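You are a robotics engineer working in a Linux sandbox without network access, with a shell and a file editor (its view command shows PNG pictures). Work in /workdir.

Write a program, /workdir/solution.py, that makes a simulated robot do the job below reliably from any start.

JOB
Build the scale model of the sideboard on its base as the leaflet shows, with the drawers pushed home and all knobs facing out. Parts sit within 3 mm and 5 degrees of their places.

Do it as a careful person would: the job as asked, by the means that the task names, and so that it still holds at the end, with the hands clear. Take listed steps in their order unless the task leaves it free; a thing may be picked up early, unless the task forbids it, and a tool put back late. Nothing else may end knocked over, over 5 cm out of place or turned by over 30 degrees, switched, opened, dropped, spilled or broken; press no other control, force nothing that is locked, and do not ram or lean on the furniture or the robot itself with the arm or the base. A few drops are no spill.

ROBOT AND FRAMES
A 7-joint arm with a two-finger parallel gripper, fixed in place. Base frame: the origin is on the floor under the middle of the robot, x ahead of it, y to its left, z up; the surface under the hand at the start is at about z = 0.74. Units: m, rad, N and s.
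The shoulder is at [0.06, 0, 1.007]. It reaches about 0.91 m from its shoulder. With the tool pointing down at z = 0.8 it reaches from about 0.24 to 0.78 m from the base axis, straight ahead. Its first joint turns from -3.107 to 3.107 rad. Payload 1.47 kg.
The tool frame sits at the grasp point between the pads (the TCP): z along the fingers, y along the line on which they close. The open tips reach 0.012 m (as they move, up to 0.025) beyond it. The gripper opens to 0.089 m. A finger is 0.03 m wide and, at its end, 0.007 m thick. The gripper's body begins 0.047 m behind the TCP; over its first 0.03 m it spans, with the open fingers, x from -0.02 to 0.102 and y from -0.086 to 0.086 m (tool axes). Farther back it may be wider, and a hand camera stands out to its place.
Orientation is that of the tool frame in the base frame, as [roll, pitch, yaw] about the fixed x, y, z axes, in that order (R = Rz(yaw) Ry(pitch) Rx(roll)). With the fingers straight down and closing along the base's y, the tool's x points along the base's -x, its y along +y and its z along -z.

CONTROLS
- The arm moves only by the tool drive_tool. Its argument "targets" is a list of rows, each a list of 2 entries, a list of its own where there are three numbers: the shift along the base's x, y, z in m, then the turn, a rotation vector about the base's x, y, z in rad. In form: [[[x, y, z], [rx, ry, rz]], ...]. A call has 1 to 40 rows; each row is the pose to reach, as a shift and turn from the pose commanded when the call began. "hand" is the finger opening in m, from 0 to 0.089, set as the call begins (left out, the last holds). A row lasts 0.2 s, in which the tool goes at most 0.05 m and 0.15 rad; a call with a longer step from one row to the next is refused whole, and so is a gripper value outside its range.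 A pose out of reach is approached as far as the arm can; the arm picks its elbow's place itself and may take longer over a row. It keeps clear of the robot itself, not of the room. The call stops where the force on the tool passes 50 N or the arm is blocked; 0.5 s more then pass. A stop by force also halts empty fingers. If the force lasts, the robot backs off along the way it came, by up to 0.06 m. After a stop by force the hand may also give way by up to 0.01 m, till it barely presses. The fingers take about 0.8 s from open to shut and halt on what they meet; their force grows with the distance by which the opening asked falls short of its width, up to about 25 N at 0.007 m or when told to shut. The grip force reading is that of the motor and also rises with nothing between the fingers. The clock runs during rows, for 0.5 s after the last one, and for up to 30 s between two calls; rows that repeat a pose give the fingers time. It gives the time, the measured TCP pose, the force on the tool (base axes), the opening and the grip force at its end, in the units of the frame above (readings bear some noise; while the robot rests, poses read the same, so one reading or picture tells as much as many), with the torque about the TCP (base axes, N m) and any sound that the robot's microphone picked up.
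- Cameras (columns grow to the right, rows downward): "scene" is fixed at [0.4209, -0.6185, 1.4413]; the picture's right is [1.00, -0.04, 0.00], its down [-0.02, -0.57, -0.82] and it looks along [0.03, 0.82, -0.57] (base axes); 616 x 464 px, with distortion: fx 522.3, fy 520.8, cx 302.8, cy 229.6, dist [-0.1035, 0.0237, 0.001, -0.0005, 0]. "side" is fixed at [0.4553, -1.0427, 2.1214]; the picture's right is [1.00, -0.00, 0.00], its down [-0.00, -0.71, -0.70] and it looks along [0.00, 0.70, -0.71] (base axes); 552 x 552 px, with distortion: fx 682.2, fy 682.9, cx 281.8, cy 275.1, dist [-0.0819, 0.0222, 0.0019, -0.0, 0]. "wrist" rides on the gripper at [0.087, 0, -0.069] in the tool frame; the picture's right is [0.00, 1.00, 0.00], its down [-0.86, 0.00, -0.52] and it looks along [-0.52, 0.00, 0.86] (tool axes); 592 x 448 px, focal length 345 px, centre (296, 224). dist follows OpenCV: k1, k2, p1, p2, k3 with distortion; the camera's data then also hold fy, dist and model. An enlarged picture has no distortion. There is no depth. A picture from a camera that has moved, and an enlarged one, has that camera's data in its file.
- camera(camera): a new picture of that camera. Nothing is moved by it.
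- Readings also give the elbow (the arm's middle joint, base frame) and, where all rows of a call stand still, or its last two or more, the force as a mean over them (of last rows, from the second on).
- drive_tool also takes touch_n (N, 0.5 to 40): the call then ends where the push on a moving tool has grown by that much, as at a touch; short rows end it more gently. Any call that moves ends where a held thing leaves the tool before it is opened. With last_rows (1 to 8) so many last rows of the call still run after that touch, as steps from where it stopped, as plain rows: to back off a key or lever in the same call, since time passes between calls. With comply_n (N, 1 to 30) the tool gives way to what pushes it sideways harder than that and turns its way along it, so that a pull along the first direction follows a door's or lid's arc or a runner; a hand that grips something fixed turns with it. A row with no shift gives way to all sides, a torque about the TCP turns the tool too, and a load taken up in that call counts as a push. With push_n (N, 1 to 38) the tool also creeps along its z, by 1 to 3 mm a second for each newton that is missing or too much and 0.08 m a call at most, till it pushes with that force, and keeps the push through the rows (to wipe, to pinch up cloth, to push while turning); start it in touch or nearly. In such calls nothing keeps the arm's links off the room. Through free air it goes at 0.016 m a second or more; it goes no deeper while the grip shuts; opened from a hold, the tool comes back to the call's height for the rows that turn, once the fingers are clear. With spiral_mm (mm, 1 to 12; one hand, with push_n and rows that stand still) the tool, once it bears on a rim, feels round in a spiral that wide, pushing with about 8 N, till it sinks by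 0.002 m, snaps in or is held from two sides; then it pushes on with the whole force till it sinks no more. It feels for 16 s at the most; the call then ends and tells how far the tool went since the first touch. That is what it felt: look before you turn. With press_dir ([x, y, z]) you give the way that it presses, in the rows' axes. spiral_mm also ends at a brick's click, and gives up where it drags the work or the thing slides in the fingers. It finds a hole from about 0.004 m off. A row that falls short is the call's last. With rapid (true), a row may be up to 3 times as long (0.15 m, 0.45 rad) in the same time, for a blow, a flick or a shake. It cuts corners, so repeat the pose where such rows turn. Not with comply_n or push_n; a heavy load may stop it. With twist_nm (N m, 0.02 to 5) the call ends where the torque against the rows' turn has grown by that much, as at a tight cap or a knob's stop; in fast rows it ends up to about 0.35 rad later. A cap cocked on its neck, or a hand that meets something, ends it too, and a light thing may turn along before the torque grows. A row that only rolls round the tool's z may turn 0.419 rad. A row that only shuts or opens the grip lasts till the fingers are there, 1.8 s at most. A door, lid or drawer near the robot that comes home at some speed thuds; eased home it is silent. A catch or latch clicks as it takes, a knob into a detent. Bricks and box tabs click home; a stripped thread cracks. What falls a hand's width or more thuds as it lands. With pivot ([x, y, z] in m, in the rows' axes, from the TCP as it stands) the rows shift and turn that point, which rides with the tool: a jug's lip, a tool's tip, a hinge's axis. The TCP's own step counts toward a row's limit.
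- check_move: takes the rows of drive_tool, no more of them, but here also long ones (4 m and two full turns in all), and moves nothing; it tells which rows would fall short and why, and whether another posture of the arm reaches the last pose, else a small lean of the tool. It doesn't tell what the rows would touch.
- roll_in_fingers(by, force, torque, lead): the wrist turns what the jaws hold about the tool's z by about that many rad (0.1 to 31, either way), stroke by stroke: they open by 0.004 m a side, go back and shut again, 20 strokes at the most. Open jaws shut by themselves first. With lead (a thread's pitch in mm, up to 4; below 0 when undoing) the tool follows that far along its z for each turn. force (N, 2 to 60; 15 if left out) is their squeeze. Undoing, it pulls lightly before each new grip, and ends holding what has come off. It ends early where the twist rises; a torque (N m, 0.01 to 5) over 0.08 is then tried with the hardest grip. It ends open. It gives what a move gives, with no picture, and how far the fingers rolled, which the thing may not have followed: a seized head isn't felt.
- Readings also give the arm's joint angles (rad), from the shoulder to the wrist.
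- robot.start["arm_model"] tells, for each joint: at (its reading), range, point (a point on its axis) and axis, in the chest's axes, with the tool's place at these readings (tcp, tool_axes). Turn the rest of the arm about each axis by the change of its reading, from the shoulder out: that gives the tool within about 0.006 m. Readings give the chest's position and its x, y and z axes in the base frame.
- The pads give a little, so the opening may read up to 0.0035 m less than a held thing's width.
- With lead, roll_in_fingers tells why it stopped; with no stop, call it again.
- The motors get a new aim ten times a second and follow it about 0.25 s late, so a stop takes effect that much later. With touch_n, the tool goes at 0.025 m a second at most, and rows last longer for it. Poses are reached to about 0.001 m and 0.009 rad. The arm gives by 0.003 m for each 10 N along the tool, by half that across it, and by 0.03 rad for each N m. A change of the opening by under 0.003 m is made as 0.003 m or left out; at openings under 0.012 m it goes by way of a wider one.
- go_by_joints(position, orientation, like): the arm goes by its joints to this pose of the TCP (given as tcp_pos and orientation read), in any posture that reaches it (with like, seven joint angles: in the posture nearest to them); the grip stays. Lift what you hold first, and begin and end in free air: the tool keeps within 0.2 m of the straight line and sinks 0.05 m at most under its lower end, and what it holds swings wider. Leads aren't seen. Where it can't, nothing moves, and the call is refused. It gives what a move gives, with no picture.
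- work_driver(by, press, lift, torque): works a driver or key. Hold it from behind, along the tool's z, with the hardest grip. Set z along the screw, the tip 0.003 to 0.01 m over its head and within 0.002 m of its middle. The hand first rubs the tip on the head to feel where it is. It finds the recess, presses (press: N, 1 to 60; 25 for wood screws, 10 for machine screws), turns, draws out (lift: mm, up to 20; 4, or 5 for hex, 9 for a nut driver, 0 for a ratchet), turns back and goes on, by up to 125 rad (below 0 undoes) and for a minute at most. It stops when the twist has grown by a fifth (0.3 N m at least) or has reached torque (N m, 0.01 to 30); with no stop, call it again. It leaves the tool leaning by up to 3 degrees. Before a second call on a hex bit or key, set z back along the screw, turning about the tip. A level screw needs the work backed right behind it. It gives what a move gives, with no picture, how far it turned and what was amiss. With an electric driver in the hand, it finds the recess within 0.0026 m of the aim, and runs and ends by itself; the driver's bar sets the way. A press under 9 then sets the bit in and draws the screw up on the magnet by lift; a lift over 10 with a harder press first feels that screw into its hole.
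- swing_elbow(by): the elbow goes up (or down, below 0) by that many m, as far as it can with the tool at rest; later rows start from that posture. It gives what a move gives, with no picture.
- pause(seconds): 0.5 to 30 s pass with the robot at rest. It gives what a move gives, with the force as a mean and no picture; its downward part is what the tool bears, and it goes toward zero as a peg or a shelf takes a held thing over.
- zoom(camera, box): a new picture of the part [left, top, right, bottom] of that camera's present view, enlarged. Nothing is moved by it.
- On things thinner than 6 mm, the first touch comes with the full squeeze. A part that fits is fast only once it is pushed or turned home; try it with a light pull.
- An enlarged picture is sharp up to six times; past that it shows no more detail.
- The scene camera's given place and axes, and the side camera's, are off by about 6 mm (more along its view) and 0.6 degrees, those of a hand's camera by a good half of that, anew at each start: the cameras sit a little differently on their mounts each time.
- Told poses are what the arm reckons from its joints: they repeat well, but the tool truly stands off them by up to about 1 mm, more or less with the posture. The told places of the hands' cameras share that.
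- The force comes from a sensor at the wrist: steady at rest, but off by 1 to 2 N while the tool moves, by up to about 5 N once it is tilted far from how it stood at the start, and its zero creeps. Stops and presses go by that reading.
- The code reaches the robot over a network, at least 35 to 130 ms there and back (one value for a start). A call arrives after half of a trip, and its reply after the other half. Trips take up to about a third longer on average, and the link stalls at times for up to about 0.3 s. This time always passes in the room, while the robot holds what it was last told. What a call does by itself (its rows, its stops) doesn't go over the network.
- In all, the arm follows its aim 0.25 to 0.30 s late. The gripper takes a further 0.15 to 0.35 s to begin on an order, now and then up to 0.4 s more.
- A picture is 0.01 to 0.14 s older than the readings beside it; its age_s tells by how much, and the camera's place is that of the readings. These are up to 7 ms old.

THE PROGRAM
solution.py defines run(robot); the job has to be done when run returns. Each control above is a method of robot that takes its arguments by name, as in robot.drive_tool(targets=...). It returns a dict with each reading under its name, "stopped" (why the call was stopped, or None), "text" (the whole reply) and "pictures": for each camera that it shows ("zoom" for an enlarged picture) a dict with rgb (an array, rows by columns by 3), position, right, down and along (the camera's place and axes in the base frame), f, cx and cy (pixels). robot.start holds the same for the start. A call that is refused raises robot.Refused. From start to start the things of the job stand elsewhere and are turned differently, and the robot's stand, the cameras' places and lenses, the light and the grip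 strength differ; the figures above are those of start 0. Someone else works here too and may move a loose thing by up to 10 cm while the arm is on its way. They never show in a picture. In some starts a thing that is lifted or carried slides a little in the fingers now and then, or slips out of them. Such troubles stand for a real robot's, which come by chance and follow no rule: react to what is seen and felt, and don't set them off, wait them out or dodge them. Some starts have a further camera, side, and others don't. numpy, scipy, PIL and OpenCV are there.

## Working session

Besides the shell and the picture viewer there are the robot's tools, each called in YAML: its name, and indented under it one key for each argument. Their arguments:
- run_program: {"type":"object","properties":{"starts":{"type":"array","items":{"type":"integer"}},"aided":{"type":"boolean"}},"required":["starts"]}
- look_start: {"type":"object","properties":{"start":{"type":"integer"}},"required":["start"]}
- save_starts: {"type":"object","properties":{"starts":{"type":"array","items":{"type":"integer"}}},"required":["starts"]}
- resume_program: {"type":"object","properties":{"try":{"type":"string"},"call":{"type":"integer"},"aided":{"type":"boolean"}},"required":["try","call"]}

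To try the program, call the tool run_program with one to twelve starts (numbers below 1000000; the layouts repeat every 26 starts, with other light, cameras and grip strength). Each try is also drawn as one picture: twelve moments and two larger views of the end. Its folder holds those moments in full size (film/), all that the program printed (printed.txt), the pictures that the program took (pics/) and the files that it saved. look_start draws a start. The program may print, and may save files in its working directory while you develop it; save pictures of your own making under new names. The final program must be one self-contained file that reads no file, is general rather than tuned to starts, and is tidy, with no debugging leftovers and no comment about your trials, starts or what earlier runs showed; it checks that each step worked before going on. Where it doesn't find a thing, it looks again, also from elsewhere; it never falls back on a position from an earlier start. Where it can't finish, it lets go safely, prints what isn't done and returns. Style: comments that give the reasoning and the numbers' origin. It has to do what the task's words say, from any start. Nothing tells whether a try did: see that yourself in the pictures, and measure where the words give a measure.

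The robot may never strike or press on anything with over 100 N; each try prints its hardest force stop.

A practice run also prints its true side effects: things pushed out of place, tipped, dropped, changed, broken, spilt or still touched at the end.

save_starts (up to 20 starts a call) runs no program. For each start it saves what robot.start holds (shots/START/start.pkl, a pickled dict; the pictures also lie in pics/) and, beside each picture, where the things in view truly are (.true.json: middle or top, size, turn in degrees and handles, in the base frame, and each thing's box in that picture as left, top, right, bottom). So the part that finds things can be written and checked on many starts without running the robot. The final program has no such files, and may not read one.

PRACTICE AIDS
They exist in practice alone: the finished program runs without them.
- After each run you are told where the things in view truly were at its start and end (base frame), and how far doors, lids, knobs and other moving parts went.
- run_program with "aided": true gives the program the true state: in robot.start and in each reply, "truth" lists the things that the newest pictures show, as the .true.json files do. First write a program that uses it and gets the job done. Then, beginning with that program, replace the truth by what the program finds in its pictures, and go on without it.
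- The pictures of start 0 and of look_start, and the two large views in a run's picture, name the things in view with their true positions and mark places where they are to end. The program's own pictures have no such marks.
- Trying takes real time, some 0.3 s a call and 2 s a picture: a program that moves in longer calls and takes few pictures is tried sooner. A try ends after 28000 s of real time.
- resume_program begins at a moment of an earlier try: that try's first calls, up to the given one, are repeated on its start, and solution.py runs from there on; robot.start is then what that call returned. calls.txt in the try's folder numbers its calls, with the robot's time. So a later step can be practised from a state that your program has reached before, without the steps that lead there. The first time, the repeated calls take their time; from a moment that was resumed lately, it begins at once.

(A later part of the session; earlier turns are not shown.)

```bash
cd /workdir; cat src/d_kit.py
```

```text
# ---------------------------------------------------------------------------- the kit
# Sizes were measured in rectified close-ups of the hand camera. Each part has the model's
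# axes, as it stands in the model, and its origin in the middle of its main body.

UPRIGHT, FACE_UP = np.eye(4), spin(X, -90)


class Handle:
    """Where a part can be pinched: the fingers come from up to the point and close along the axis.

    depths are how far the tips may pass the point, the best first. Handles with a cost of 2 or
    more are for parts that have fallen over. A board that lies can be raised by a handle with a
    lever, which is the length from there to the opposite edge.
    """

    def __init__(self, point, up, axis, width, depths, cost=0.0, rolls=(0,), lever=0.0, steepest=60):
        self.point, self.up, self.axis, self.width = np.array(point, float), up, axis, width
        self.depths, self.cost, self.rolls, self.lever = depths, cost, rolls, lever
        self.pitches = [pitch for pitch in (0, -8, 8, -18, 18, -30, 30, -45, 45, -60, 60) if abs(pitch) <= steepest]


class Grasp:
    """The tool's pose in the part's frame. It is pitched about the closing axis, and rolled off it."""

    PAD = np.array([(x, 0, -z) for x in np.linspace(-15, 15, 11) for z in range(38)])

    def __init__(self, handle, turn, depth, flip, pitch, roll):
        up, closing = handle.up, flip * handle.axis
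        square = np.eye(4)
        square[:3, :3] = np.c_[np.cross(closing, -up), closing, -up]
        square = square @ spin(Y, pitch)
        tool = square @ spin(X, roll)
        # The patch of the pad that lies on the part is centred under the handle's point.
        pad = apply(tool, self.PAD)
        heights = pad @ up - (pad @ up).min()
        patch = pad[heights <= depth].mean(0)
        self.depth = depth + handle.width / 2 * abs(np.sin(np.radians(roll)))
        tip = handle.point - patch + up * (patch @ up - (pad @ up).min() - self.depth)
        behind = pose(-tip_reach(handle.width) * Z)
        self.tool = turn @ shifted(tool, tip) @ behind
        # A thin part turns to lie flat between the pads; a wide one mostly stays as it was met.
        self.flat = turn @ shifted(square, tip) @ behind
        self.closed = self.flat if handle.width < 20 else self.tool
        self.point, self.up = apply(turn, handle.point), turn[:3, :3] @ up
        self.lever = handle.lever * (not roll)
        # 6 mm a side clears the error of a located part, and 3.5 mm frees one that is let go.
        self.width, self.opening = handle.width, min(handle.width + 12, WIDEST)
        self.release = np.clip(handle.width + 7, 12.0, WIDEST)
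        # 12 mm under the width gives the full squeeze, and keeps the tips off the bench if they miss.
        self.squeeze = handle.width - 12 if handle.width > 24 else 0.0
        self.cost = handle.cost + handle.depths.index(depth) + abs(pitch) / 20 + abs(roll) / 4


class Kind:
    """A sort of part. alike lists the axes about which half a turn leaves it the same.

    size is that of its main body. Between two moves it may be set on the bench, turned as in rests.
    """

    def __init__(self, name, shape, size, alike, handles, rests=()):
        self.name, self.shape, self.size, self.handles, self.rests = name, shape, np.array(size), handles, rests
        self.alike = [np.eye(4)] + [spin(axis, 180) for axis in alike]
        self.body = Shape([block(*size)])

    def grasps(self):
        """All ways to pinch it, the plainest first."""
        grasps = [Grasp(handle, *choice) for handle in self.handles for choice in itertools.product(
            self.alike, handle.depths, (-1, 1), handle.pitches, handle.rolls)]
        distinct = {tuple(grasp.tool.round(2).ravel()): grasp for grasp in reversed(grasps)}.values()
        return sorted((grasp for grasp in distinct if hand(max(grasp.opening - 2, grasp.width + 1)).at(grasp.tool).gap(self.shape.solids) > 0),
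                      key=lambda grasp: grasp.cost)

    def nearest(self, frame, other):
        """The pose, among those that look the same as frame, that is turned least from other."""
        return min((frame @ turn for turn in self.alike), key=lambda option: angle_between(option, other))

    def mistakes(self):
        """The turns after which its body has nearly the same outline, but the part is another way round."""
        turns = []
        for vector in Rotation.create_group("O").as_rotvec():
            turn = pose(turn=vector)
            if (np.abs(np.abs(turn[:3, :3]) @ self.size - self.size).max() < 21
                    and all(angle_between(self.nearest(turn, other), other) > 1 for other in turns)):
                turns.append(turn)
        return turns


def wall_kind(name, sides):
    """An upright, 10 x 80 x 90 with 7 mm tenons; grooves and a shelf ledge on the given sides."""
    blocks = [block(10, 65, 90), block((-1.7 if -1 in sides else -5, 1.7), 75, 90)]
    blocks += [block((5 * s, 9 * s), 64, (-7, -3), 0.4) for s in sides]
    handles = [Handle((0, 0, 45), Z, X, 10, (22,)), Handle((0, 0, 45), Z, Y, 80, (22,), 2)]
    for end in (-1, 1):
        blocks += [block(10, (37.5 * end, 40 * end), 90), block(6, (14 * end, 28 * end), 104, 1.2, 0.2)]
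        blocks += [block((5 * s, 9 * s), (29 * end, 32 * end), (-3, 0), 0.4) for s in sides]
        handles += [Handle((12 * end, 0, 45), Z, Y, 80, (26,), 2), Handle((0, 40 * end, 25), end * Y, X, 10, (22,), 2)]
        handles += [Handle((5 * end, 0, z), end * X, Y, 80, (8,), 2) for z in (0, 30)]
    # Where the open hand has no room, a lying upright is fetched by its ledge, or else by a tenon.
    handles += [Handle((9, 0, -5), X, Z, 4, (3.2,), 3, steepest=8)]
    handles += [Handle((-3, y, z), -X, Y, 14, (6.5,), 5, steepest=0) for y in (-21, 21) for z in (-61.5, 61.5) if len(sides) < 2]
    # On its ledge it lies with its top down by 4.8 degrees.
    rests = [spin(Y, 94.8), spin(X, 90)] + [spin(Y, -90), spin(X, -90)] * (len(sides) < 2)
    return Kind(name, Shape(blocks), (10, 80, 90), [Z] * (len(sides) - 1), handles, sorted(rests, key=lambda rest: abs(rest[2, 1])))


def shelf_kind(name, length):
    # On the tray the tips pass below the shelf, and there is room to lean the fingers.
    handles = [Handle((x, 0, 3), Z, Y, 56, (10, 4.7), 1.5 * (x > 0), (0, -12, 12)) for x in (0, length / 2 - 18)]
    handles += [Handle((0, 0, 3), Z, X, length, (4.7,), 2)] * (length < WIDEST)
    return Kind(name, Shape([block(length, 56, 6, 0.8)]), (length, 56, 6), (X, Y, Z), handles, [UPRIGHT])


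def board_handles(length, middles):
    """A board's handles on its upper edge, and others on all edges for when it has fallen."""
    handles = [Handle((x, 0, 44.5), Z, Y, 4, (16, 6), 0, (0, -4, 4), 89) for x in middles]
    handles += [Handle((0, 0, -44.5), -Z, Y, 4, (16, 6), 2, lever=89)]
    for side in (-1, 1):
        handles += [Handle((x * (length / 2 - 10), 0, 44.5 * side), side * Z, Y, 4, (16, 6), 2) for x in (-1, 1)]
        handles += [Handle((side * length / 2, 0, z), side * X, Y, 4, (16, 6), 2, lever=length) for z in (-28, 0, 28)]
        # Where no finger gets under it, it is carried by two opposite edges to a rack's rim.
        for axis, width in ((X, length), (Z, 89))[length > WIDEST:]:
            handles += [Handle((0, 2 * side, 0), side * Y, axis, width, (depth,), cost + (width == WIDEST), steepest=steepest)
                        for depth, cost, steepest in ((8, 2, 18), (3.2, 3, 0))]
    return handles


def board_kind(name, length):
    return Kind(name, Shape([block(length, 4, 89, 0.8)]), (length, 4, 89), (X, Y, Z), board_handles(length, [0]))


WALL_X = np.array([-174.0, -72.0, 0.0, 72.0, 174.0])
BAY_X = (WALL_X[1:] + WALL_X[:-1]) / 2
END, DIVIDER = wall_kind("end", (1,)), wall_kind("divider", (-1, 1))
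WIDE_SHELF, NARROW_SHELF = shelf_kind("wide shelf", 91), shelf_kind("narrow shelf", 61)
WIDE_BOARD, NARROW_BOARD = board_kind("wide backboard", 98), board_kind("narrow backboard", 68)
# A door is taken beside its knob; it has five dark slats on both faces.
DOOR = Kind("door", Shape([block(98, 4, 89, 0.8), block(7.5, (-10, -4), (34.5, 40.5))],
                          marks=[block((x - 3.8, x + 3.8), 4.3, 62, 0.0) for x in range(-30, 31, 15)]), (98, 4, 89), (),
            board_handles(98, [-23, 23]) + [Handle((0, -10, 37.5), -Y, X, 7.5, (7,), 2)])
BOARDS = WIDE_BOARD, NARROW_BOARD, DOOR
# Only the front, above the knob, can be held while a drawer goes in. The other handles fetch it.
DRAWER = Kind("drawer", Shape([block(61, (-36, -31), 41, 0.6), block(9.5, (-46, -36), 9.5, None),
                               block((-29, -26), (-31, 36), (-20.5, 15.5)), block((26, 29), (-31, 36), (-20.5, 15.5)),
                               block(52, (33, 36), (-20.5, 15.5)), block(52, (-31, 33), (-20.5, -17.5))]), (59, 72, 39), (),
              [Handle((0, -33.5, 20.5), Z, Y, 5, (12,)), Handle((0, 12, 15.5), Z, X, 58, (25,), 0.5),
               Handle((-27.5, 0, 15.5), Z, X, 3, (15,), 1), Handle((27.5, 0, 15.5), Z, X, 3, (15,), 1),
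               Handle((0, 34.5, 15.5), Z, Y, 3, (15,), 1), Handle((0, 12, -20.5), -Z, X, 58, (25,), 2),
               Handle((0, -36, 0), -Y, X, 61, (14,), 2), Handle((0, 36, 0), Y, X, 58, (25,), 2),
               Handle((-29, 0, 0), -X, Y, 72, (20,), 2), Handle((29, 0, 0), X, Y, 72, (20,), 2),
               # At the end of the arm's reach it is pinched across its nearest rim.
               Handle((0, -33.5, 20.5), Z, X, 61, (18,), 2), Handle((0, 28, 15.5), Z, X, 58, (18,), 2),
               Handle((-22, 0, 15.5), Z, Y, 72, (14,), 2), Handle((22, 0, 15.5), Z, Y, 72, (14,), 2)],
              [UPRIGHT, FACE_UP])
# No finger fits between the two planks, so the second one is held by its upper 6 mm only.
PLANK = Kind("top plank", Shape([block(370, 41.6, 11)], [block((x - 3.25, x + 3.25), 14.5, (-5.5, 2)) for x in WALL_X]),
             (370, 41.6, 11), (Z,),
             [Handle((0, 0, 5.5), Z, Y, 41.6, (9,)), Handle((0, 0, 5.5), Z, Y, 41.6, (6,), 1, steepest=18),
              Handle((0, 0, -5.5), -Z, Y, 41.6, (9,), 2), Handle((0, 20.8, 0), Y, Z, 11, (22,), 2),
              # Fallen onto the model, it is taken beside the middle divider.
              Handle((24, 0, 5.5), Z, Y, 41.6, (9, 6), 2, (0, -10, 10), steepest=18)], [UPRIGHT])

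BASE_TOP = TABLE + 32.0
BASE = Shape([block(364, 80, (-11, 0)), block(320, 106, (-32, -17), None)],
             [block((x - 3.25, x + 3.25), (13.75 * s, 28.25 * s), (-8, 0)) for x in WALL_X for s in (-1, 1)])


class Place:
    """Where a part of a kind belongs, and the straight way on which it gets there.

    stroke is the length of that way from where the part first could touch the model. A part
    may be let go short of home by one of the given lengths, to be pushed the rest of the way.
    """

    def __init__(self, kind, frame, way, stroke, shorts=(0.0,), holder=None, bare=False):
        self.kind, self.frame, self.way, self.stroke, self.shorts, self.holder = kind, frame, way, stroke, shorts, holder
        # How far short of it a touch may come. On the bare bench any touch will do; a board's height
        # in the hand is only known to 1.5 mm, but nothing can stop it that near home.
        self.slack = np.inf if bare else 2.7 if kind in BOARDS else 1.2
        # What it costs to get on from here, if the part is only set down to be taken anew.
        self.cost = 0.0
        # A drawer is carried above its floor, by about half of its 2 mm of room under the ledges.
        self.lift = 1.2 * Z * (abs(way @ Z) < 0.5)

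    def at(self, frame):
        return Place(self.kind, frame @ self.frame, frame[:3, :3] @ self.way, self.stroke, self.shorts)

    def proud(self, frame, points):
        """How far short of home these points of a part at this pose are."""
        return (apply(self.frame, points) - apply(self.kind.nearest(frame, self.frame), points)) @ self.way

    def contains(self, frame):
        """Whether the middle of a part at this pose is on the way in."""
        offset = (frame - self.frame)[:3, 3]
        return np.linalg.norm(np.cross(offset, self.way)) < 5 and abs(offset @ self.way) < self.stroke + 2

    def holds(self, frame):
        """Whether a part at this pose is on the way in and the right way round, though perhaps not home."""
        return self.contains(frame) and angle_between(self.kind.nearest(frame, self.frame), self.frame) < 8


# The leaflet's steps 2 to 8; the base of step 1 is already on its jig. Walls sink by their
# 7 mm tenons, shelves rest on ledges 42 mm up, and the backboards stop the drawers.
BAYS = [(BAY_X[k], WIDE_SHELF, WIDE_BOARD) for k in (0, 3)] + [(BAY_X[k], NARROW_SHELF, NARROW_BOARD) for k in (1, 2)]
STEPS = [
    [Place(END, pose((WALL_X[k], 0, 45)) @ spin(Z, turn), -Z, 7) for k, turn in ((4, 180), (0, 0))],
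    [Place(DIVIDER, pose((x, 0, 45)), -Z, 7) for x in WALL_X[3:0:-1]],
    [Place(shelf, pose((x, 0, 45)), -Z, 48) for x, shelf, _ in BAYS],
    [Place(board, pose((x, 35, 44.5)), -Z, 90) for x, _, board in BAYS],
    [Place(DRAWER, pose((BAY_X[k], -3, z + 20.5)), Y, 73, (0, 12)) for k, z in ((1, 0), (2, 0), (1, 48))],
    [Place(DOOR, pose((BAY_X[k], -35, 44.5)), -Z, 90) for k in (0, 3)],
    [Place(PLANK, pose((0, y, 95.5)), -Z, 7, np.arange(0, 8.6, 0.5)) for y in (21, -21)],
]


class Holder:
    """A rack or tray with its origin on the bench top; each spot may hold one of its kinds.

    sideways tells which kinds also fit a spot when turned over, and by which turns.
    """

    def __init__(self, name, blocks, spots, kinds, outlines, slot=None, sideways=()):
        slots = [block(*(np.add(spot[k], (-slot[k] / 2, slot[k] / 2)) for k in (0, 1)), (8, blocks[0][1][2]))
                 for spot in spots if slot]
        self.name, self.shape, self.kinds = name, Shape(blocks, slots, spacing=4.0), kinds
        self.spots, self.sideways = [pose(spot) for spot in spots], dict(sideways)
        self.members = [(Shape(blocks, spacing=5.0), np.eye(4)), *zip(outlines, self.spots)]
        self.full = Shape.joined(self.members)


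# Parts stand 8 mm above the bench in the racks' slots; the shelves lie on two rails.
WALL_RACK = Holder("rack of uprights", [block(222, 100, (0, 24.5))], [(46 * k, 0, 60) for k in range(-2, 3)],
                   [END] * 2 + [DIVIDER] * 3, [Shape([block(10, 80, 90)], spacing=5.0)] * 5, (12, 84),
                   {PLANK: [spin(Y, 90)]})
BOARD_RACK = Holder("rack of boards", [block(116, 218, (0, 25))], [(0, 38 * k - 95, 52.5) for k in range(6)],
                    [DOOR, NARROW_BOARD, WIDE_BOARD] * 2,
                    [Shape([block(length, 4, 89, 0.8)], spacing=5.0) for length in (98, 98, 68, 68, 98, 98)], (102, 4.8),
                    {kind: [spin(Y, 90)] + [spin(Y, -90)] * (kind is DOOR) for kind in BOARDS})
TRAY = Holder("tray", [block(208, 132, (0, 4), None), block(210, (-66, -30), (4, 18)), block(210, (30, 66), (4, 18))],
              [(x, y, 21) for x in (-47, 62) for y in (-48, 48)], [WIDE_SHELF, NARROW_SHELF] * 2,
              [WIDE_SHELF.shape] * 2 + [NARROW_SHELF.shape] * 2)
# The leaflet leans back by 30 degrees from its lower edge; the second box is its prop.
LEAFLET = Shape.joined([(Shape([block(422, (0, 3), (2, 304))], spacing=8.0), spin(X, -30))])
LEAFLET.solids += Solids.of([block(422, (60, 170), (0, 100))])
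```

```bash
cd /workdir; cat src/e_bench.py
```

```text
# ---------------------------------------------------------------------------- the bench

BENCH_TOP = Solids.of([block(3000, 3000, (TABLE - 100, TABLE))])
ON_BENCH = pose(TABLE * Z)
# Along and across the base, this covers all of the bench that the arm reaches.
WORK_AREA = (-750, 800), (-350, 480)


class Part(Thing):
    """A part of the kit, or a holder."""

    def __init__(self, kind, frame):
        super().__init__(kind.shape, frame, kind)
        self.seated = self.strayed = False


def resting(shape, turn=np.eye(4)):
    """The pose of the shape, turned so, on the bench top under the robot's origin."""
    return shifted(turn, (TABLE - shape.solids.at(turn).span(Z)[0]) * Z)


def levelled(kind, frame):
    """The pose, but level if a board lies nearly so, and on the bench if it nearly touches: a fit is less exact than that."""
    if kind in BOARDS and abs(frame[2, 1]) > np.cos(np.radians(2.5)):
        frame = turned(frame, frame[:3, 3], np.cross(frame[:3, 1], Z) * frame[2, 1], np.degrees(1))
    sunk = TABLE - kind.shape.solids.at(frame).span(Z)[0]
    return shifted(frame, sunk * Z * (sunk > -1.5))


def redness(views, points, blockers):
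    """(R - G) / (R + G) at each point: below 0 on the green bench, about 0.2 on the dark wood."""
    total = sum(view.colours(points) * view.shows(points, blockers)[:, None] for view in views)
    return (total[:, 0] - total[:, 1]) / (total[:, 0] + total[:, 1] + 1)


class Bench:
    """What stands where, and the looks by which it is found out."""

    def __init__(self, arm):
        self.arm, self.base, self.fixtures, self.holders, self.parts = arm, None, [], [], []
        self.green = self.top = None
        self.cameras = [Camera(arm.robot, name) for name in arm.robot.start["pictures"] if name != "wrist"]

    def things(self, *without):
        return [thing for thing in self.fixtures + self.holders + self.parts if thing not in without]

    def obstacles(self, *without):
        return BENCH_TOP + solids_of(self.things(*without))

    def holder_of(self, part):
        return next((holder for holder in self.holders if holder.solids().gap(part.solids()) < 2), None)

    def at_hand(self, kind):
        """The loose parts of a kind, without those that another lies on."""
        loose = [part for part in self.parts if part.kind is kind and not part.seated]
        return [part for part in loose if all(
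            part.shape.solids.at(shifted(part.frame, 6 * Z)).gap(other.solids()) > min(0, part.solids().gap(other.solids())) - 2
            for other in loose if other is not part)] or loose

    def move_to_view(self, point, away, **choices):
        self.arm.travel(self.arm.view_poses(point, away, self.obstacles(), **choices)[0], self.obstacles(), opening=WIDEST)

    def look_at(self, point, away, points=(), **choices):
        self.move_to_view(point, away, **choices)
        return self.arm.look(points)

    def watch(self, points, margin=15.0):
        """A view of the points from each fixed camera."""
        return [View(camera.picture(camera.whole.told, points, margin), camera.lens, self.arm.solids())
                for camera in self.cameras]

    def sweep(self, bearings, radius):
        """Pictures straight down from 0.6 m above the bench, well above all that stands on it."""
        tools = [self.arm.joints.from_polar([bearing, radius, TABLE + 490, 0, 0, -31.1]) for bearing in bearings]
        if distance(tools[-1], self.arm.at) < distance(tools[0], self.arm.at):
            tools.reverse()
        views = []
        for tool in tools:
            self.arm.travel(tool, self.obstacles(), opening=WIDEST)
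            views.append(self.arm.look())
        return views

    def detect(self, plan, shape, rests, count, known, headings=360, plausible=lambda frame: True):
        """Up to count good fits of the shape that overlap neither each other nor the known things."""
        blockers, spread = solids_of(known), leeway(6, 6, 0.7, 0.3, 0.3, 4)
        fits = []
        for rest in rests:
            for guess in plan.candidates(shape, rest, 3 + 2 * count, headings):
                # From above, a drawer looks much the same whichever way it is turned.
                for turn in (0, 90, 180, 270) if shape is DRAWER.shape else (0,):
                    start = turned(guess, guess[:3, 3], Z, turn)
                    fits.append(refine(plan.views, shape, start, spread, blockers, reaches=(6, 3, 2)))
        found = []
        for fit in sorted(fits, key=lambda fit: -fit.evidence):
            solids = shape.solids.at(fit.frame)
            if len(found) < count and fit.score > 0.62 and solids.gap(blockers) > -4 and plausible(fit.frame):
                found.append(fit)
                blockers += solids
        return found

    def find_base(self, views):
        def fits_from(guess):
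            # Until the camera's seat is known the views disagree, so each is fitted by itself.
            return [refine([view], BASE, guess, leeway(6, 6, 3, 0.3, 0.3, 4), Solids(), reaches=(8, 5, 3, 2)) for view in views]

        guesses = Plan(views, np.eye(4), (-300, 850), (-850, 850)).candidates(BASE, pose(BASE_TOP * Z), 5, 180)
        fits = max(map(fits_from, guesses), key=lambda fits: sum(fit.evidence for fit in fits))
        best = max(fits, key=lambda fit: fit.evidence)
        if best.evidence < 25:
            raise Trouble("the base is not to be seen")
        frame = pose((*best.frame[:2, 3], BASE_TOP)) @ spin(Z, heading(best.frame[:3, 0]))
        self.base = Thing(BASE, frame if frame[:2, 1] @ frame[:2, 3] > 0 else frame @ spin(Z, 180))

    def calibrate(self, views):
        """Fits the base, which is level and at a known height, together with the camera's seat.

        It takes views from near and far, with the hand turned as it will be at work. The seat is
        off by up to 10 mm, too far for the edges to draw it in. So the base is first found in
        each view by itself: the shift of the camera that makes these agree is the first guess.
        """
        lens, base = self.arm.camera.lens, self.base
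        lens.offset = np.eye(4)
        rows, places, close_ups = [np.r_[0, 0, 0, 3 * Z]], [3 * BASE_TOP], []
        for x, away, roll, slant in ((0, 330, 0, 0), (-90, 240, 90, 31), (0, 240, 0, 31), (90, 240, -90, 31)):
            view = self.look_at(apply(base.frame, (x, 0, 0)), away, rolls=(roll, 0), slants=(slant, 15))
            fit = locate([view], BASE, base.frame, leeway(24, 24, 12, 0, 0, 1), leeway(5, 5, 5, 0.3, 0.3, 1),
                         Solids(), step=2.0)
            close_ups.append(view)
            if fit.score > 0.7:
                rows += list(np.c_[-view.told[:3, :3], np.eye(3)])
                places += list(fit.frame[:3, 3])
        guess = np.linalg.lstsq(np.r_[rows, 0.1 * np.eye(6)[:3]], np.r_[places, 0, 0, 0], rcond=None)[0]
        lens.offset = pose(guess[:3])
        fit = refine(views + close_ups, BASE, pose((*guess[3:5], BASE_TOP), turn_of(base.frame)),
                     leeway(8, 8, 0.3, 0.05, 0.05, 2), Solids(), reaches=(6, 4, 3, 2, 1, 0.6), calibrate=True)
        if fit.score < 0.75:
            lens.offset = np.eye(4)
            raise Trouble("the base does not fit its pictures")
        base.frame = fit.frame

    def find_leaflet(self, views):
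        """It stands somewhere behind the base and matters only as an obstacle."""
        def fit_from(frame, span):
            return locate(views, LEAFLET, frame, leeway(span, span, 0, 0, 0, span / 3.5), leeway(8, 8, 1, 0.5, 0.5, 3),
                          Solids(), step=5.0)

        guesses = [self.base.frame @ pose((x, y, TABLE - BASE_TOP)) for x in (-160, 0, 160) for y in (180, 330)]
        fits = [fit_from(fit_from(guess, 80).frame, 30) for guess in guesses]
        best = max(fits, key=lambda fit: fit.shown * (fit.score - 0.4))
        return [Thing(LEAFLET, best.frame)] if best.score > 0.45 else []

    def map_top(self, views):
        """Notes where the bare green top shows, on a 10 mm grid; its hull is the bench's outline."""
        grid = np.array(list(itertools.product(range(-700, 700, 10), range(-400, 300, 10), [TABLE - BASE_TOP])))
        points = apply(self.base.frame, grid)
        red = redness(views, points, Solids())
        green = (red < np.percentile(red, 15) / 2).reshape(140, 70).astype(np.uint8)
        green = cv2.morphologyEx(green, cv2.MORPH_OPEN, np.ones((3, 3))).ravel() > 0
        self.top = cv2.convexHull(points[green, :2].astype(np.float32))
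        # It will be bare, too, where the loose parts and their shadows are now.
        covered = solids_of(self.parts).grown(30.0).contain(points) & [self.inside(point) > 0 for point in points]
        self.green = points[green | covered, :2]

    def inside(self, point):
        """How far the point lies within the bench's outline."""
        return cv2.pointPolygonTest(self.top, (float(point[0]), float(point[1])), True)

    def bare_spots(self, size, part):
        """Poses, square to the base, on patches of this size that are free for the part; those within easy reach first."""
        scaled = 2 * self.green @ self.base.frame[:2, :2] / size
        filled = cKDTree(scaled).query_ball_point(scaled, 1.0, p=np.inf, return_length=True)
        patch, things, taken = Solids.of([block(*size, (TABLE, TABLE + 50))]), solids_of(self.things(part)), []
        for k in np.argsort(np.abs(np.linalg.norm(self.green - self.arm.joints.shoulder[:2], axis=1) - 520)):
            if filled[k] >= 0.97 * filled.max() and all(np.linalg.norm(scaled[k] - other) > 0.85 for other in taken):
                spot = pose((*self.green[k], 0)) @ spin(Z, heading(self.base.frame[:3, 0]))
                if patch.at(spot).gap(things) > 5:
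                    taken.append(scaled[k])
                    yield spot

    def find_kit(self, views):
        """The holders and the loose parts, roughly. Until stock is taken, a holder counts as full."""
        plan = Plan(views, self.base.frame, *WORK_AREA)
        holders, parts = [], []
        for kind in (TRAY, BOARD_RACK, WALL_RACK):
            found = self.detect(plan, kind.full, [ON_BENCH], 1, self.fixtures + holders, 360 if kind is TRAY else 180)
            if not found:
                raise Trouble(f"the {kind.name} is not to be seen")
            holders.append(Part(kind, found[0].frame))
            holders[-1].shape = kind.full

        def dark(frame):
            return np.median(redness(views, apply(frame, np.linspace((-170, 0, 6), (170, 0, 6), 30)), Solids())) > 0.06

        for kind, count, options in ((PLANK, 2, {"headings": 180, "plausible": dark}), (DRAWER, 3, {})):
            found = self.detect(plan, kind.shape, [resting(kind.shape)], count, self.fixtures + holders + parts, **options)
            if len(found) < count:
                raise Trouble(f"a {kind.name} is not to be seen")
            parts += [Part(kind, fit.frame) for fit in found]
        self.holders, self.parts = holders, parts

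    def take_stock(self, thing):
        """Looks down on a holder from three sides and tells which part stands in which spot."""
        holder = thing.kind
        spots = np.array([spot[:3, 3] for spot in holder.spots])
        along = np.eye(3)[np.ptp(spots, axis=0).argmax()]
        top = holder.full.solids.span(Z)[1] * Z
        corners = thing.solids().corners()
        views = [self.look_at(apply(thing.frame, top + offset * along), 230, corners) for offset in (-90, 0, 90)]
        thing.frame = refine(views, holder.full, thing.frame, leeway(3, 3, 0.5, 0.2, 0.2, 1), self.obstacles(thing),
                             reaches=(3, 2, 1)).frame
        fits = {}
        for k, spot in enumerate(holder.spots):
            blockers = Shape.joined(holder.members[:k + 1] + holder.members[k + 2:]).solids.at(thing.frame)
            for kind in set(holder.kinds):
                # Uprights may lean in their slots, about their feet.
                foot = thing.frame @ spot @ pose(kind.shape.solids.span(Z)[0] * Z)
                spans = leeway(1, 1, 0, 0, 4 * (holder is WALL_RACK), 0)
                turns = (0,) if any(turn[2, 2] > 0 for turn in kind.alike[1:]) else (0, 180)
                fits[k, kind] = max((locate(views, kind.shape, thing.frame @ spot @ spin(Z, turn), spans,
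                                            leeway(2, 2, 0.5, 2, 2, 1), blockers, foot) for turn in turns),
                                    key=lambda fit: fit.evidence)
        kinds = max(itertools.permutations(holder.kinds), key=lambda order: sum(fits[entry].evidence for entry in enumerate(order)))
        thing.shape = holder.shape
        self.parts += [Part(kind, fits[k, kind].frame) for k, kind in enumerate(kinds)]

    def settle(self, camera, views):
        """Corrects a fixed camera's pose by what the hand camera has found; gives whether that worked."""
        things = [thing for thing in self.things() if thing.shape is not LEAFLET]
        whole, told = Shape.joined([(thing.shape, thing.frame) for thing in things]), camera.whole.told
        # It is told to within about 6 mm and 0.6 degrees; the search covers three times that.
        fit = locate(views, whole, np.eye(4), leeway(0, 0, 0, 2, 2, 2), leeway(6, 6, 12, 0.5, 0.5, 0.5),
                     self.obstacles(*things), told, step=4.0)
        camera.lens.offset = inverse(told) @ inverse(fit.frame) @ told
        return fit.score > 0.6

    def survey(self):
        """Finds everything; while something is missing, pictures from other places are added."""
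        views, calibrated = [], False
        for bearings, radius in ((range(-90, 109, 33), 560), (range(-75, 106, 30), 420), (range(-80, 101, 20), 640)):
            views += self.sweep(bearings, radius)
            try:
                if not calibrated:
                    self.find_base(views)
                    self.fixtures = [self.base] + self.find_leaflet(views)
                    self.calibrate(views)
                    self.fixtures = [self.base] + (self.find_leaflet(views) or self.fixtures[1:])
                    calibrated = True
                self.find_kit(views)
                self.map_top(views)
                break
            except Trouble as trouble:
                missing = trouble
        else:
            raise missing
        outline = solids_of([self.base] + self.holders).corners()
        watched = []
        for holder in sorted(self.holders, key=lambda holder: heading(holder.frame[:3, 3])):
            self.take_stock(holder)
            watched.append(self.watch(outline, 30.0))
        self.cameras = [camera for camera, views in zip(self.cameras, zip(*watched)) if self.settle(camera, views)]

    def review(self):
        """Looks at the whole model; gives whether all that was seated is still there. What has gone counts as loose."""
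        middle, corners = apply(self.base.frame, 50 * Z), self.base.solids().grown(50.0).corners()
        views = self.watch(corners) + [self.look_at(middle, 330, rolls=(135, -135, 90, -90, 0), slants=(31, 15))]
        seated = [part for part in self.parts if part.seated]
        for part in seated:
            fit = refine(views, part.shape, part.frame, leeway(1, 1, 1, 1, 1, 1), self.obstacles(part))
            print(f"  review {part.kind.name} {fit.score:.2f} {fit.shown:.0f}")  # DEV
            # Parts in place score 0.7 and more; empty places get up to 0.6 from their neighbours' edges.
            part.seated = fit.score > 0.6 or fit.shown < 30
        return all(part.seated for part in seated)

    def follow_holder(self, views, holder, missing):
        """Finds a holder anew, since it is loose, and moves its parts with it."""
        moving = [holder] + [part for part in self.parts if self.holder_of(part) is holder]
        whole = Shape.joined([(thing.shape, inverse(holder.frame) @ thing.frame) for thing in moving if thing is not missing])
        known = self.things(missing, *moving)
        fit = refine(views, whole, holder.frame, leeway(3, 3, 0.3, 0.1, 0.1, 2), solids_of(known), reaches=(4, 2, 1))
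        if fit.score < 0.6:
            plan = Plan(views, holder.frame @ spin(Z, -60), (-300, 300), (-300, 300))
            fit = next(iter(self.detect(plan, whole, [ON_BENCH], 1, known, 120)), Fit(holder.frame))
        change = fit.frame @ inverse(holder.frame)
        for thing in moving:
            thing.frame = change @ thing.frame

    def remeasure(self, views, middle, part, *unseen):
        """Measures the loose parts that this one may have knocked; an upright leans in its slot by up to 9 degrees."""
        for other in self.parts:
            if other is not part and not other.seated and np.linalg.norm(other.frame[:3, 3] - middle) < 100:
                foot = other.frame @ pose(other.shape.solids.span(Z)[0] * Z)
                fit = locate(views, other.shape, other.frame, leeway(3, 3, 0, 0, 12 * (other.kind in (END, DIVIDER)), 0),
                             leeway(2, 2, 0.5, 1, 2, 2), self.obstacles(other, *unseen), foot)
                if fit.score > 0.6:
                    other.frame = fit.frame

    def room_for(self, part):
        """Gives a test of whether the part could lie at a pose, if it may overlap others by so much."""
        # It may stand in a holder's slot, reach 3.4 mm into the model's grooves, and push loose parts aside.
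        loose = [other for other in self.parts if other is not part and not other.seated]
        solid = self.obstacles(part, *self.holders, *loose)
        taken = sum((other.kind.body.solids.at(other.frame).grown(1.5) for other in loose), solids_of(self.holders))

        def test(frame, overlap=6.0):
            return (self.inside(frame[:3, 3]) > 0 and not taken.contain(frame[None, :3, 3])[0]
                    and part.kind.body.solids.at(frame).gap(solid, 0.0) > -overlap)

        return test

    def recognise(self, views, part, guesses):
        """Takes the best of the guesses at the part's body, tried each way round; gives whether one fits."""
        kind, blockers, spread, room = part.kind, self.obstacles(part), leeway(4, 4, 4, 6, 6, 6), self.room_for(part)

        def best_first(fits, overlap):
            return sorted((fit for fit in fits if room(fit.frame, overlap) and kind.shape.solids.at(fit.frame).gap(blockers) < 5),
                          key=lambda fit: -fit.evidence)

        swaps = {tuple(np.abs(turn).round().ravel()): turn for turn in kind.mistakes()}.values()
        bodies = best_first((refine(views, kind.body, guess @ turn, spread, blockers, reaches=(8, 5, 2, 1))
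                             for guess in [part.frame, *guesses] if room(guess, 12.0) for turn in swaps), 9.0)
        fits = best_first((refine(views, kind.shape, body.frame @ turn, spread, blockers, reaches=(6, 3, 2, 1, 0.6))
                           for body in bodies[:3] for turn in kind.mistakes()), 5.0)
        stay = refine(views, kind.shape, part.frame, spread / 4, blockers)
        # A few edges fit by chance almost anywhere, so a new pose needs about a whole view's worth.
        # Where its other ways round look the same, it keeps the one it had.
        best = max([stay] + [fit for fit in fits if fit.evidence > 50], key=lambda fit: fit.evidence + 30 * (fit is stay))
        print("  recognised", [(round(float(f.score), 2), round(f.shown), f.frame[:3, 3].round().tolist()) for f in [stay] + fits[:3]])  # DEV
        if best.score < 0.7:
            return False
        part.frame = levelled(kind, best.frame)
        return True

    def flat_guesses(self, plan, kind):
        """Likely poses of a part that lies on the bench, or flat on a holder, on the base or on the model."""
        turns = [turn for _, turn in sorted(zip(kind.size, (spin(Y, 90), spin(X, 90), UPRIGHT)), key=lambda side: side[0])]
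        rests, bearers = [resting(kind.body, turn) for turn in turns], self.obstacles().grown(4.0)
        guesses = [guess for rest in rests[:1 if kind is PLANK else 3] for guess in plan.candidates(kind.body, rest, 10, 180)]
        for thing in [self.base, *self.holders[:1], *[part for part in self.parts if part.seated][:1]]:
            raised = plan.candidates(kind.body, shifted(rests[0], (thing.solids().span(Z)[1] - TABLE) * Z), 25, 180)
            guesses += [guess for guess in raised if bearers.contain(guess[None, :3, 3] - kind.size.min() / 2 * Z)[0]][:6]
        return guesses

    def search_near(self, views, part, middle):
        """Brings the things round the middle up to date, then looks for the part among the edges that are left."""
        for holder in self.holders:
            if np.linalg.norm(holder.frame[:3, 3] - middle) < 200:
                self.follow_holder(views, holder, part)
        self.remeasure(views, middle, part, part)
        strays, room = Strays(views, middle, self.things(part)), self.room_for(part)
        guesses = self.flat_guesses(Plan(views, pose(middle), (-300, 300), (-300, 300)), part.kind)
        for span in (70, 150):
            guesses += strays.poses(part.kind.body, np.r_[middle[:2] - span, TABLE], middle + (span, span, 75), room)[:8]
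        found = self.recognise(views, part, guesses)
        if found:
            self.remeasure(views, part.frame[:3, 3], part)
        return found

    def look_about(self, middle):
        """Six views of a spot from places far apart, and those of the fixed cameras."""
        arm = self.arm
        tools = arm.view_poses(middle, 300, self.obstacles())
        chosen, views = tools[:1], []
        while len(chosen) < min(6, len(tools)):
            chosen.append(max(tools, key=lambda tool: min(distance(tool @ MOUNT, other @ MOUNT) for other in chosen)))
        for tool in sorted(chosen, key=lambda tool: arm.joints.polar(tool)[3]):
            arm.travel(tool, self.obstacles(), opening=WIDEST)
            # The arm may hide the spot from the fixed cameras, so they look at the start and at the end.
            views += [arm.look()] + (self.watch(middle, 170.0) if not views else [])
        return views + self.watch(middle, 170.0)

    def find_again(self, part, spot):
        """Looks for a part that has fallen or been moved: round the spot first, then all over the bench."""
        part.strayed = True
        for radius in (560, 420, 640, None):
            over_base = self.base.solids().gap(Solids(np.eye(3), spot, (0, 0, 500))) < 0
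            middle = np.r_[spot[:2], 45 + (BASE_TOP if over_base else TABLE)]
            if self.search_near(self.look_about(middle), part, middle):
                return
            if radius:
                views = self.sweep(range(-84, 109, 16), radius)
                self.recognise(views, part, self.flat_guesses(Plan(views, self.base.frame, *WORK_AREA), part.kind))
                spot = part.frame[:3, 3]
        raise Trouble(f"the {part.kind.name} is lost")
```

```bash
cd /workdir; sed -n 1,370p src/f_job.py
```

```text
# ---------------------------------------------------------------------------- planning

def way_out(tool):
    """The steepest way up that runs along the pads."""
    way = Z - tool[2, 1] * tool[:3, 1]
    return way / np.linalg.norm(way)


def rolled(tool, side, degrees):
    """The wide open hand turned about the fingertip on one side, so that the other one goes down."""
    return turned(tool, apply(tool, (0, side * WIDEST / 2, tip_reach(WIDEST))), tool[:3, 0], -side * degrees)


class Move:
    """A part, the grasp on it, and the pose in which it is to be let go at a place."""

    def __init__(self, part, grasp, place, goal, cost, raising=None):
        self.part, self.grasp, self.place, self.goal, self.cost, self.raising = part, grasp, place, goal, cost, raising
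        self.tool, self.opening, self.depth = grasp.tool, grasp.opening, grasp.depth
        if raising:
            self.tool, self.opening = inverse(part.frame) @ raising.start, raising.opening


class Raising:
    """How a lying board is taken by an edge that has room under it, with the tool steeper than the board by a swing.

    Shutting the fingers clamps it between the upper tip and the lower pad, whose tip is so far under the
    edge. As the tool goes on to the end, the board swings up about its opposite edge into the pose in frame.
    """

    def __init__(self, frame, grasp, swing, under):
        up, normal = frame[:3, :3] @ grasp.up, frame[:3, 1] * np.sign(frame[2, 1])
        axis, edge = np.cross(up, normal), apply(frame, grasp.point) - 2 * normal
        gap = (under * np.sin(np.radians(swing)) + 4) / np.cos(np.radians(swing))
        self.start = turned(shifted(frame @ grasp.tool, (grasp.depth - under) * up + gap / 2 * normal), edge, axis, swing)
        self.frame = turned(frame, edge - grasp.lever * up, axis, swing)
        self.opening, self.end = gap + 7, self.frame @ grasp.tool


class Drag:
    """A part, the tool's pose on it as the fingertips bear on it, and the pose that it is dragged to."""

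    opening, depth, raising = 0.0, 5.0, None

    def __init__(self, part, tool, end):
        self.part, self.tool, self.end = part, inverse(part.frame) @ tool, end


def toppled(part):
    """The part's pose once nothing props it up: on the bench, on the face that is lowest now."""
    # A door that lies on its knob stays as it is.
    if part.solids().span(Z)[0] < TABLE + 1 and part.solids().span(Z)[1] < TABLE + 16 and part.kind is DOOR:
        return part.frame
    ups = np.r_[part.frame[:3, :3].T, -part.frame[:3, :3].T]
    up = ups[np.argmax(ups[:, 2] / np.tile(part.kind.size, 2))]
    turn = pose(turn=Rotation.align_vectors([Z], [up])[0].as_rotvec()) @ pose(turn=turn_of(part.frame))
    return pose(part.frame[:3, 3] * (1, 1, 0)) @ resting(part.kind.body, turn)


@contextlib.contextmanager
def supposing(part, frame):
    """Lets the planner see the part at another pose for a while."""
    kept, part.frame = part.frame, frame
    try:
        yield
    finally:
        part.frame = kept


class Planner:
    """Works out, without moving, how the hand can bring a part to its place."""

    def __init__(self, joints, bench):
        self.joints, self.bench, self.tried = joints, bench, []

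    def doubt(self, tool):
        """A cost for coming back to where the hand has been for this part; three visits rule the spot out."""
        visits = sum(np.exp(-(distance(tool, other) / 30) ** 2 - (angle_between(tool, other) / 20) ** 2) for other in self.tried)
        return visits if visits < 2.2 else np.inf

    def crowding(self, tool, openings, obstacles, way=-Z, stroke=0.0):
        """0 if the hand is free to come to this pose along the way and to leave it upwards; it grows as room gets short."""
        # Leaning by more than about 65 degrees, the wrist would come down to the bench.
        if tool[2, 2] > -0.4 or min(map(self.joints.spare_reach, (tool, shifted(tool, -way * (stroke + 20))))) < 2:
            return np.inf
        body, least = sum((fingers(opening) for opening in openings), HAND_BODY), 5.0
        for shift in (0 * Z, 10 * way_out(tool), 25 * way_out(tool), -way * stroke / 2):
            least = body.at(shifted(tool, shift)).gap(obstacles, least)
            if least < 0.6:
                return np.inf
        return 0.3 * max(0.0, 3 - least) if self.joints.forearm(tool).gap(obstacles, 10.0) > 5 else np.inf

    def effort(self, tool, *surroundings):
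        crowding = self.crowding(tool, *surroundings)
        return crowding if crowding == np.inf else crowding + self.joints.strain(tool)

    def effort_at(self, place, tool, grasp, obstacles):
        """The least effort of delivering to the place, and how far short of it the part is let go."""
        for short in place.shorts:
            effort = self.effort(shifted(tool, -short * place.way), (grasp.width, grasp.release), obstacles,
                                 place.way, place.stroke - short)
            if effort < np.inf:
                break
        return effort, short

    def raising(self, part, grasp, obstacles):
        """The least effort of raising a board into the grasp, and the way to do it."""
        up, best = part.frame[:3, :3] @ grasp.up, (np.inf, None)
        # The edge may be up to 7 degrees below the opposite one, and 30 degrees off level.
        if (not grasp.lever or not -0.12 < up[2] < 0.95 or abs(np.cross(up, part.frame[:3, 1])[2]) > 0.5
                or apply(part.frame, grasp.point)[2] < TABLE + 9):
            return best
        # The clamp holds up to twice the pads' angle of friction, about 65 degrees. It draws the board in a little.
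        for (cost, swing), share in itertools.product(((1.5, 20), (1.8, 35), (2.3, 48), (3.3, 58)), (0.75, 0.5)):
            way = Raising(part.frame, grasp, swing, share * grasp.depth)
            cost += 3 * (0.75 - share) + self.doubt(way.start)
            for tool, opening in ((way.start, way.opening), (way.end, grasp.width)):
                if cost < best[0]:
                    cost += self.effort(tool, (opening,), obstacles)
            if cost < best[0] and part.kind.body.solids.at(way.frame).gap(obstacles) > -4:
                best = cost, way
        return best

    def direct(self, parts, places, limit=np.inf):
        """The easiest move of one of the parts to one of the places, or None."""
        best = None
        for part in parts if places else ():
            obstacles = self.bench.obstacles(part)
            for grasp in itertools.takewhile(lambda grasp: grasp.cost < limit, part.kind.grasps):
                tool = part.frame @ grasp.tool
                taking, raising = self.effort(tool, (grasp.width, grasp.opening), obstacles), None
                if taking == np.inf:
                    taking, raising = self.raising(part, grasp, obstacles)
                else:
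                    taking += self.doubt(tool)
                for place, turn in itertools.product(places if taking < limit else (), part.kind.alike):
                    cost = grasp.cost + taking + place.cost
                    if cost < limit:
                        cost += self.effort_at(place, place.frame @ turn @ grasp.closed, grasp, obstacles)[0]
                    if cost < limit:
                        best, limit = Move(part, grasp, place, place.frame @ turn, cost, raising), cost
        return best

    def cost_from(self, part, frame, places, limit):
        """What it would cost to move the part on to one of the places if it lay at this pose."""
        with supposing(part, frame):
            move = self.direct([part], places, limit)
        return move.cost if move else np.inf

    def ledges(self, part):
        """Places on top of the racks at which a lying board's upper edge juts out by 22 mm."""
        places, racks = [], [holder for holder in self.bench.holders if holder.kind is not TRAY]
        for rack, turn in itertools.product(racks, (0, 90, 180, 270)):
            x, y, z = rack.shape.solids.at(spin(Z, turn)).corners().max((0, 1))
            for along, face in itertools.product((0, 50 - x, x - 50) if x > y else (0,), (0, 180)[:1 + (part.kind is DOOR)]):
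                frame = rack.frame @ spin(Z, turn) @ pose((along, y - 22.5, z + 2)) @ spin(Y, face) @ FACE_UP
                if part.shape.solids.at(frame).gap(self.bench.obstacles(part, rack)) > 5:
                    places.append(Place(part.kind, frame, -Z, 8, (0, 1.5, 3), rack, bare=True))
        return places

    def spots(self, part):
        """Places where a part can be set down, in groups, the handiest first."""
        kind, groups = part.kind, []
        others = [other.frame for other in self.bench.parts if other is not part]
        for holder in self.bench.holders:
            spots = [holder.frame @ spot @ inverse(resting(holder.kind.kinds[0].shape)) for spot in holder.kind.spots]
            free = [spot for spot in spots if all(np.linalg.norm((spot - other)[:2, 3]) > 12 for other in others)]
            for rests in ([UPRIGHT] * (kind in holder.kind.kinds), holder.kind.sideways.get(kind, [])):
                groups.append([Place(kind, spot @ spin(Z, turn) @ resting(kind.shape, rest), -Z, 18, holder=holder)
                               for spot, turn, rest in itertools.product(free, (0, 180), rests)])
        # A plank only finds room along the bench.
        patch, turns = ((390, 70), [0]) if kind is PLANK else ([0.8 * np.linalg.norm(kind.size) + 15] * 2, range(0, 360, 45))
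        bare = list(itertools.islice(self.bench.bare_spots(patch, part), 8))
        groups += [[Place(kind, spot @ spin(Z, turn) @ resting(kind.shape, rest), -Z, 8, (0, 5), bare=True)
                    for spot, turn in itertools.product(bare, turns)] for rest in kind.rests]
        groups += [self.ledges(part)] if kind in BOARDS else []
        return sorted(filter(None, groups), key=lambda spots: spots[0].frame[2, 2] < 0.9)

    def stages(self, part, place):
        """Those of the spots from which the part can get on to the place, by way of the handier ones if need be."""
        goals = [place]
        for spots in self.spots(part):
            for spot in spots:
                spot.cost = 1 + self.cost_from(part, spot.frame, goals, 3.0 if spot.frame[2, 2] > 0.9 else 20.0)
            stages = [spot for spot in spots if spot.cost < np.inf]
            goals += stages
            yield stages

    def way_down(self, part, grasp, held, place):
        """The stage at which a part that is held so is best set down, and its pose there; or None."""
        obstacles = self.bench.obstacles(part)
        for stages in self.stages(part, place):
            options = [(stage, stage.frame @ turn) for stage in stages for turn in part.kind.alike]
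            costs = [stage.cost + self.effort_at(stage, goal @ inverse(held), grasp, obstacles)[0] for stage, goal in options]
            if min(costs, default=np.inf) < np.inf:
                return options[np.argmin(costs)]
        return None

    def drag_to(self, part, shift):
        """The straight drag by this shift, or None if something is in the way."""
        others, end = solids_of(self.bench.things(part)), shifted(part.frame, shift)
        room = min(part.solids().gap(others) - 1.0, 4.0)
        free = part.shape.solids.at(shifted(toppled(part), shift)).gap(others) > 0 and self.bench.inside(end[:3, 3]) > 25
        if free and all(part.shape.solids.at(frame).gap(others, 5.0) > room for frame in line(part.frame, end, 10.0)):
            # Where the hand cannot get at its middle, it is pulled by a point 6 mm inside its leading edge.
            to_edge = shift / np.abs(2 * shift @ part.frame[:3, :3] / part.kind.size).max()
            for ahead in (0 * Z, to_edge - 6 * shift / np.linalg.norm(shift)):
                tool = self.press_on(part, part.frame[:3, 3] + ahead, -Z, [pose(share * shift) for share in (0.25, 0.5, 0.75, 1)])
                if tool is not None:
                    return Drag(part, tool, end)
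        return None

    def drag(self, parts, places):
        """The best drag of one of the parts to where it can go straight to one of the places, or None."""
        ways, best, limit = [(self.bench.base.frame @ spin(Z, angle))[:3, 0] for angle in range(-90, 270, 45)], None, 20.0
        for length, part, way in itertools.product((30, 45, 65, 90, 120, 160), parts, ways):
            cost = length / 25
            drag = cost < limit and self.drag_to(part, length * way)
            if drag:
                # It must also do if the part lags 10 mm behind the fingers.
                cost += self.cost_from(part, shifted(toppled(part), (length - 10) * way), places, limit - cost)
                best, limit = (drag, cost) if cost < limit else (best, limit)
        return best

    def press_on(self, part, point, way, changes):
        """The easiest pose in which the shut fingertips, coming along the way towards the point, meet
        the part, and from which the hand is free to make the changes of pose; or None."""
        obstacles, best, limit = self.bench.obstacles(part).grown(1.5), None, np.inf
        for lean, turn, axis in itertools.product((0, -15, 15, -30, 30, -45, 45), (0, 90, 180, 270, 45, 135, 225, 315), (X, Y)):
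            cost = abs(lean) / 20 + (axis is Y) + turn % 90 / 45
            if cost >= limit:
                continue
            tool = spin(Z, heading(part.frame[:3, 0]) + turn) @ spin(X, 180) @ spin(axis, lean)
            corners = fingers(0.0).at(tool).corners().reshape(-1, 3)
            tip = corners[corners[:, 2] < corners[:, 2].min() + 0.5].mean(0)
            tool = touching(shifted(tool, point - tip), way, part.solids())
            cost += self.doubt(tool)
            for change in [np.eye(4), *changes]:
                if cost < limit:
                    cost += self.effort(change @ tool, (0.0,), obstacles)
            if cost < limit:
                best, limit = tool, cost
        return best

    def next_step(self, parts, place):
        """A move to the place, or else a move or a drag that leads towards one; None if there is none.

        The hand turns a part by a quarter turn at most, so one that has fallen over may take several moves.
        """
        goals, step = [place], self.direct(parts, [place])
        for stages in self.stages(parts[0], place) if step is None else ():
            goals += stages
            step = self.direct(parts, stages)
            if step:
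                break
        return step or self.drag(parts, goals)


# ---------------------------------------------------------------------------- the job

class Builder:
    """Picks parts up and puts them in their places."""

    def __init__(self, arm, bench):
        self.arm, self.bench, self.planner = arm, bench, Planner(arm.joints, bench)
        # The part in the hand, the grasp on it, its pose in the tool frame and where it came from.
        self.part = self.grasp = self.held = self.origin = None

    def loaded(self):
        """Whether something keeps the fingers from closing as far as they were told to."""
        return self.part is not None and self.arm.opening > self.grasp.squeeze + 1.5

    def holding(self):
        """Whether the fingers have the part where they were meant to have it."""
        return self.loaded() and abs(self.arm.opening - self.grasp.width) < 2.0

    # ------------------------------------------------------------------------ seeing

    def look_round(self, part, place, frame):
        """Views of the part, at about this pose, and its place; also the hand's error against the place.

        The arm's own idea of its pose is off by up to 1 mm, differently in each posture, and the
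        fixed cameras' by as much. So each view is first shifted to agree with the things round
        the place. The fixed cameras matter: the hand's camera sees a pinched board edge on.
        """
        points = (part.shape.solids.at(frame) + part.shape.solids.at(place.frame)).corners()
        guides = [place.holder] if place.holder else [self.bench.base] + [
            wall for wall in self.bench.parts if wall.seated and wall.kind in (END, DIVIDER)]
        guide = Shape.joined([(thing.shape, inverse(place.frame) @ thing.frame) for thing in guides])
        blockers = self.bench.obstacles(part, *guides) + part.shape.solids.at(frame)
        views, errors = [self.arm.look(points)] + self.bench.watch(points), []
        for view in views:
            fit = refine([view], guide, place.frame, leeway(1, 1, 0.3, 0.03, 0.03, 0.15), blockers)
            if place.holder and fit.score < 0.8:
                # A holder is loose, and gives way by some mm when a board is raised against it.
                moved = locate([view], guide, place.frame, leeway(10, 10, 0, 0, 0, 4), leeway(2, 2, 0.3, 0.03, 0.03, 1), blockers)
                fit = moved if moved.score > fit.score + 0.1 else fit
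            errors.append(place.frame @ inverse(fit.frame) if fit.score > 0.6 else np.eye(4))
            view.told = errors[-1] @ view.told
        views[0].robot = views[0].robot.at(errors[0])
        return views, errors[0]

    def other_way(self, views, part, fit):
        """The turn by which a part that has fallen is another way round than in the fit, and the better fit; or Nones.

        What tells its ways round apart may have been hidden while it lay. Chance gives a wrong way up to 10 more evidence.
        """
        best, lead = (None, None), max(fit.evidence, 20) + 12
        for turn in part.kind.mistakes() if part.strayed else ():
            other = refine(views, part.shape, fit.frame @ turn, leeway(3, 3, 3, 2, 2, 2), self.bench.obstacles(part),
                           reaches=(5, 2, 1, 0.6))
            if other.evidence > lead and angle_between(part.kind.nearest(turn, UPRIGHT), UPRIGHT) > 1:
                best, lead = (turn, other), other.evidence
        return best

    def look_in_hand(self, place):
        """Measures how the part sits between the pads; gives the shift of the place, as the arm reckons."""
        part = self.part
        if not self.holding():
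            raise Trouble(f"the {part.kind.name} has slipped in the fingers")
        views, error = self.look_round(part, place, self.arm.at @ self.held)
        tool, others = error @ self.arm.at, self.bench.obstacles(part)
        pivot = tool @ pose((tip_reach(self.grasp.width) - self.grasp.depth / 2) * Z)
        spread = leeway(1.0, 0.7, 1.0, 0.7, 1.0, 0.7)
        fit = refine(views, part.shape, tool @ self.held, spread, others, pivot)
        # Flat between the pads, it can only slide along them and turn about their normal; pinched at a slant, it may skew.
        flat = inverse(self.grasp.flat)
        searches = [(self.held, leeway(10, 0, 10, 0, 15, 0), 1.0), (self.held, leeway(6, 0, 6, 12, 8, 8), 2.0),
                    (flat, leeway(10, 0, 10, 0, 15, 0), 1.0), (flat, leeway(26, 0, 26, 0, 60, 0), 2.0)]
        for held, spans, step in searches:
            if spans is searches[0][1] or fit.score < 0.7:
                slid = locate(views, part.shape, tool @ held, spans, step * spread, others, pivot, step)
                # A wide search finds a few edges by chance, at a pose in which the others are hidden.
                fit = slid if slid.score > fit.score + 0.03 * step ** 2 and (step == 1.0 or slid.evidence > 12) else fit
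        turn, other = self.other_way(views, part, fit)
        if other:
            self.held, self.origin.frame = inverse(tool) @ other.frame, self.origin.frame @ turn
            raise Trouble(f"the {part.kind.name} is another way round than it seemed")
        if fit.score < 0.55:
            raise Trouble(f"the {part.kind.name} does not sit in the hand as it should")
        self.held = inverse(tool) @ fit.frame
        return inverse(error)

    def come_over(self, step):
        """Goes over the step's part and measures it from there; gives whether it lies as was planned for."""
        arm, part, before = self.arm, step.part, step.part.frame
        tool = before @ step.tool
        hover = arm.joints.within_reach(shifted(tool, (step.depth + 35) * way_out(tool)))
        stations = [hover]
        if part.kind is PLANK and abs(before[2, 0]) < 0.5:
            # Its ends are out of sight from the middle.
            stations.insert(0, arm.joints.within_reach(shifted(hover, 150 * hover[:3, 0] * (1, 1, 0) + 70 * Z)))
        views = []
        for station in stations:
            arm.travel(station, self.bench.obstacles(), opening=step.opening)
            views.append(arm.look(part.solids().corners()))
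        # One view tells height and tilt less well than they are known, so at first these are held.
        fit = Fit(before)
        for span, turn, slack, grid in ((6, 4, 1, 1.0), (6, 4, 3, 1.0), (20, 15, 2, 2.0)):
            if fit.score < 0.8:
                found = locate(views, part.shape, before, leeway(span, span, 0, 0, 0, turn),
                               leeway(2, 2, 0.4 * slack, 0.5 * slack, 0.5 * slack, 1.5), self.bench.obstacles(part), step=grid)
                fit = found if found.score > fit.score + 0.05 else fit
        if fit.score < 0.7:
            raise Trouble(f"the {part.kind.name} is not where it was")
        part.frame = levelled(part.kind, fit.frame)
        return distance(part.frame, before) < 4 and angle_between(part.frame, before) < 3

    def look_at_seat(self, part, place):
        """Measures a part that has been let go at its place; if the hand hides it, also from the front."""
```

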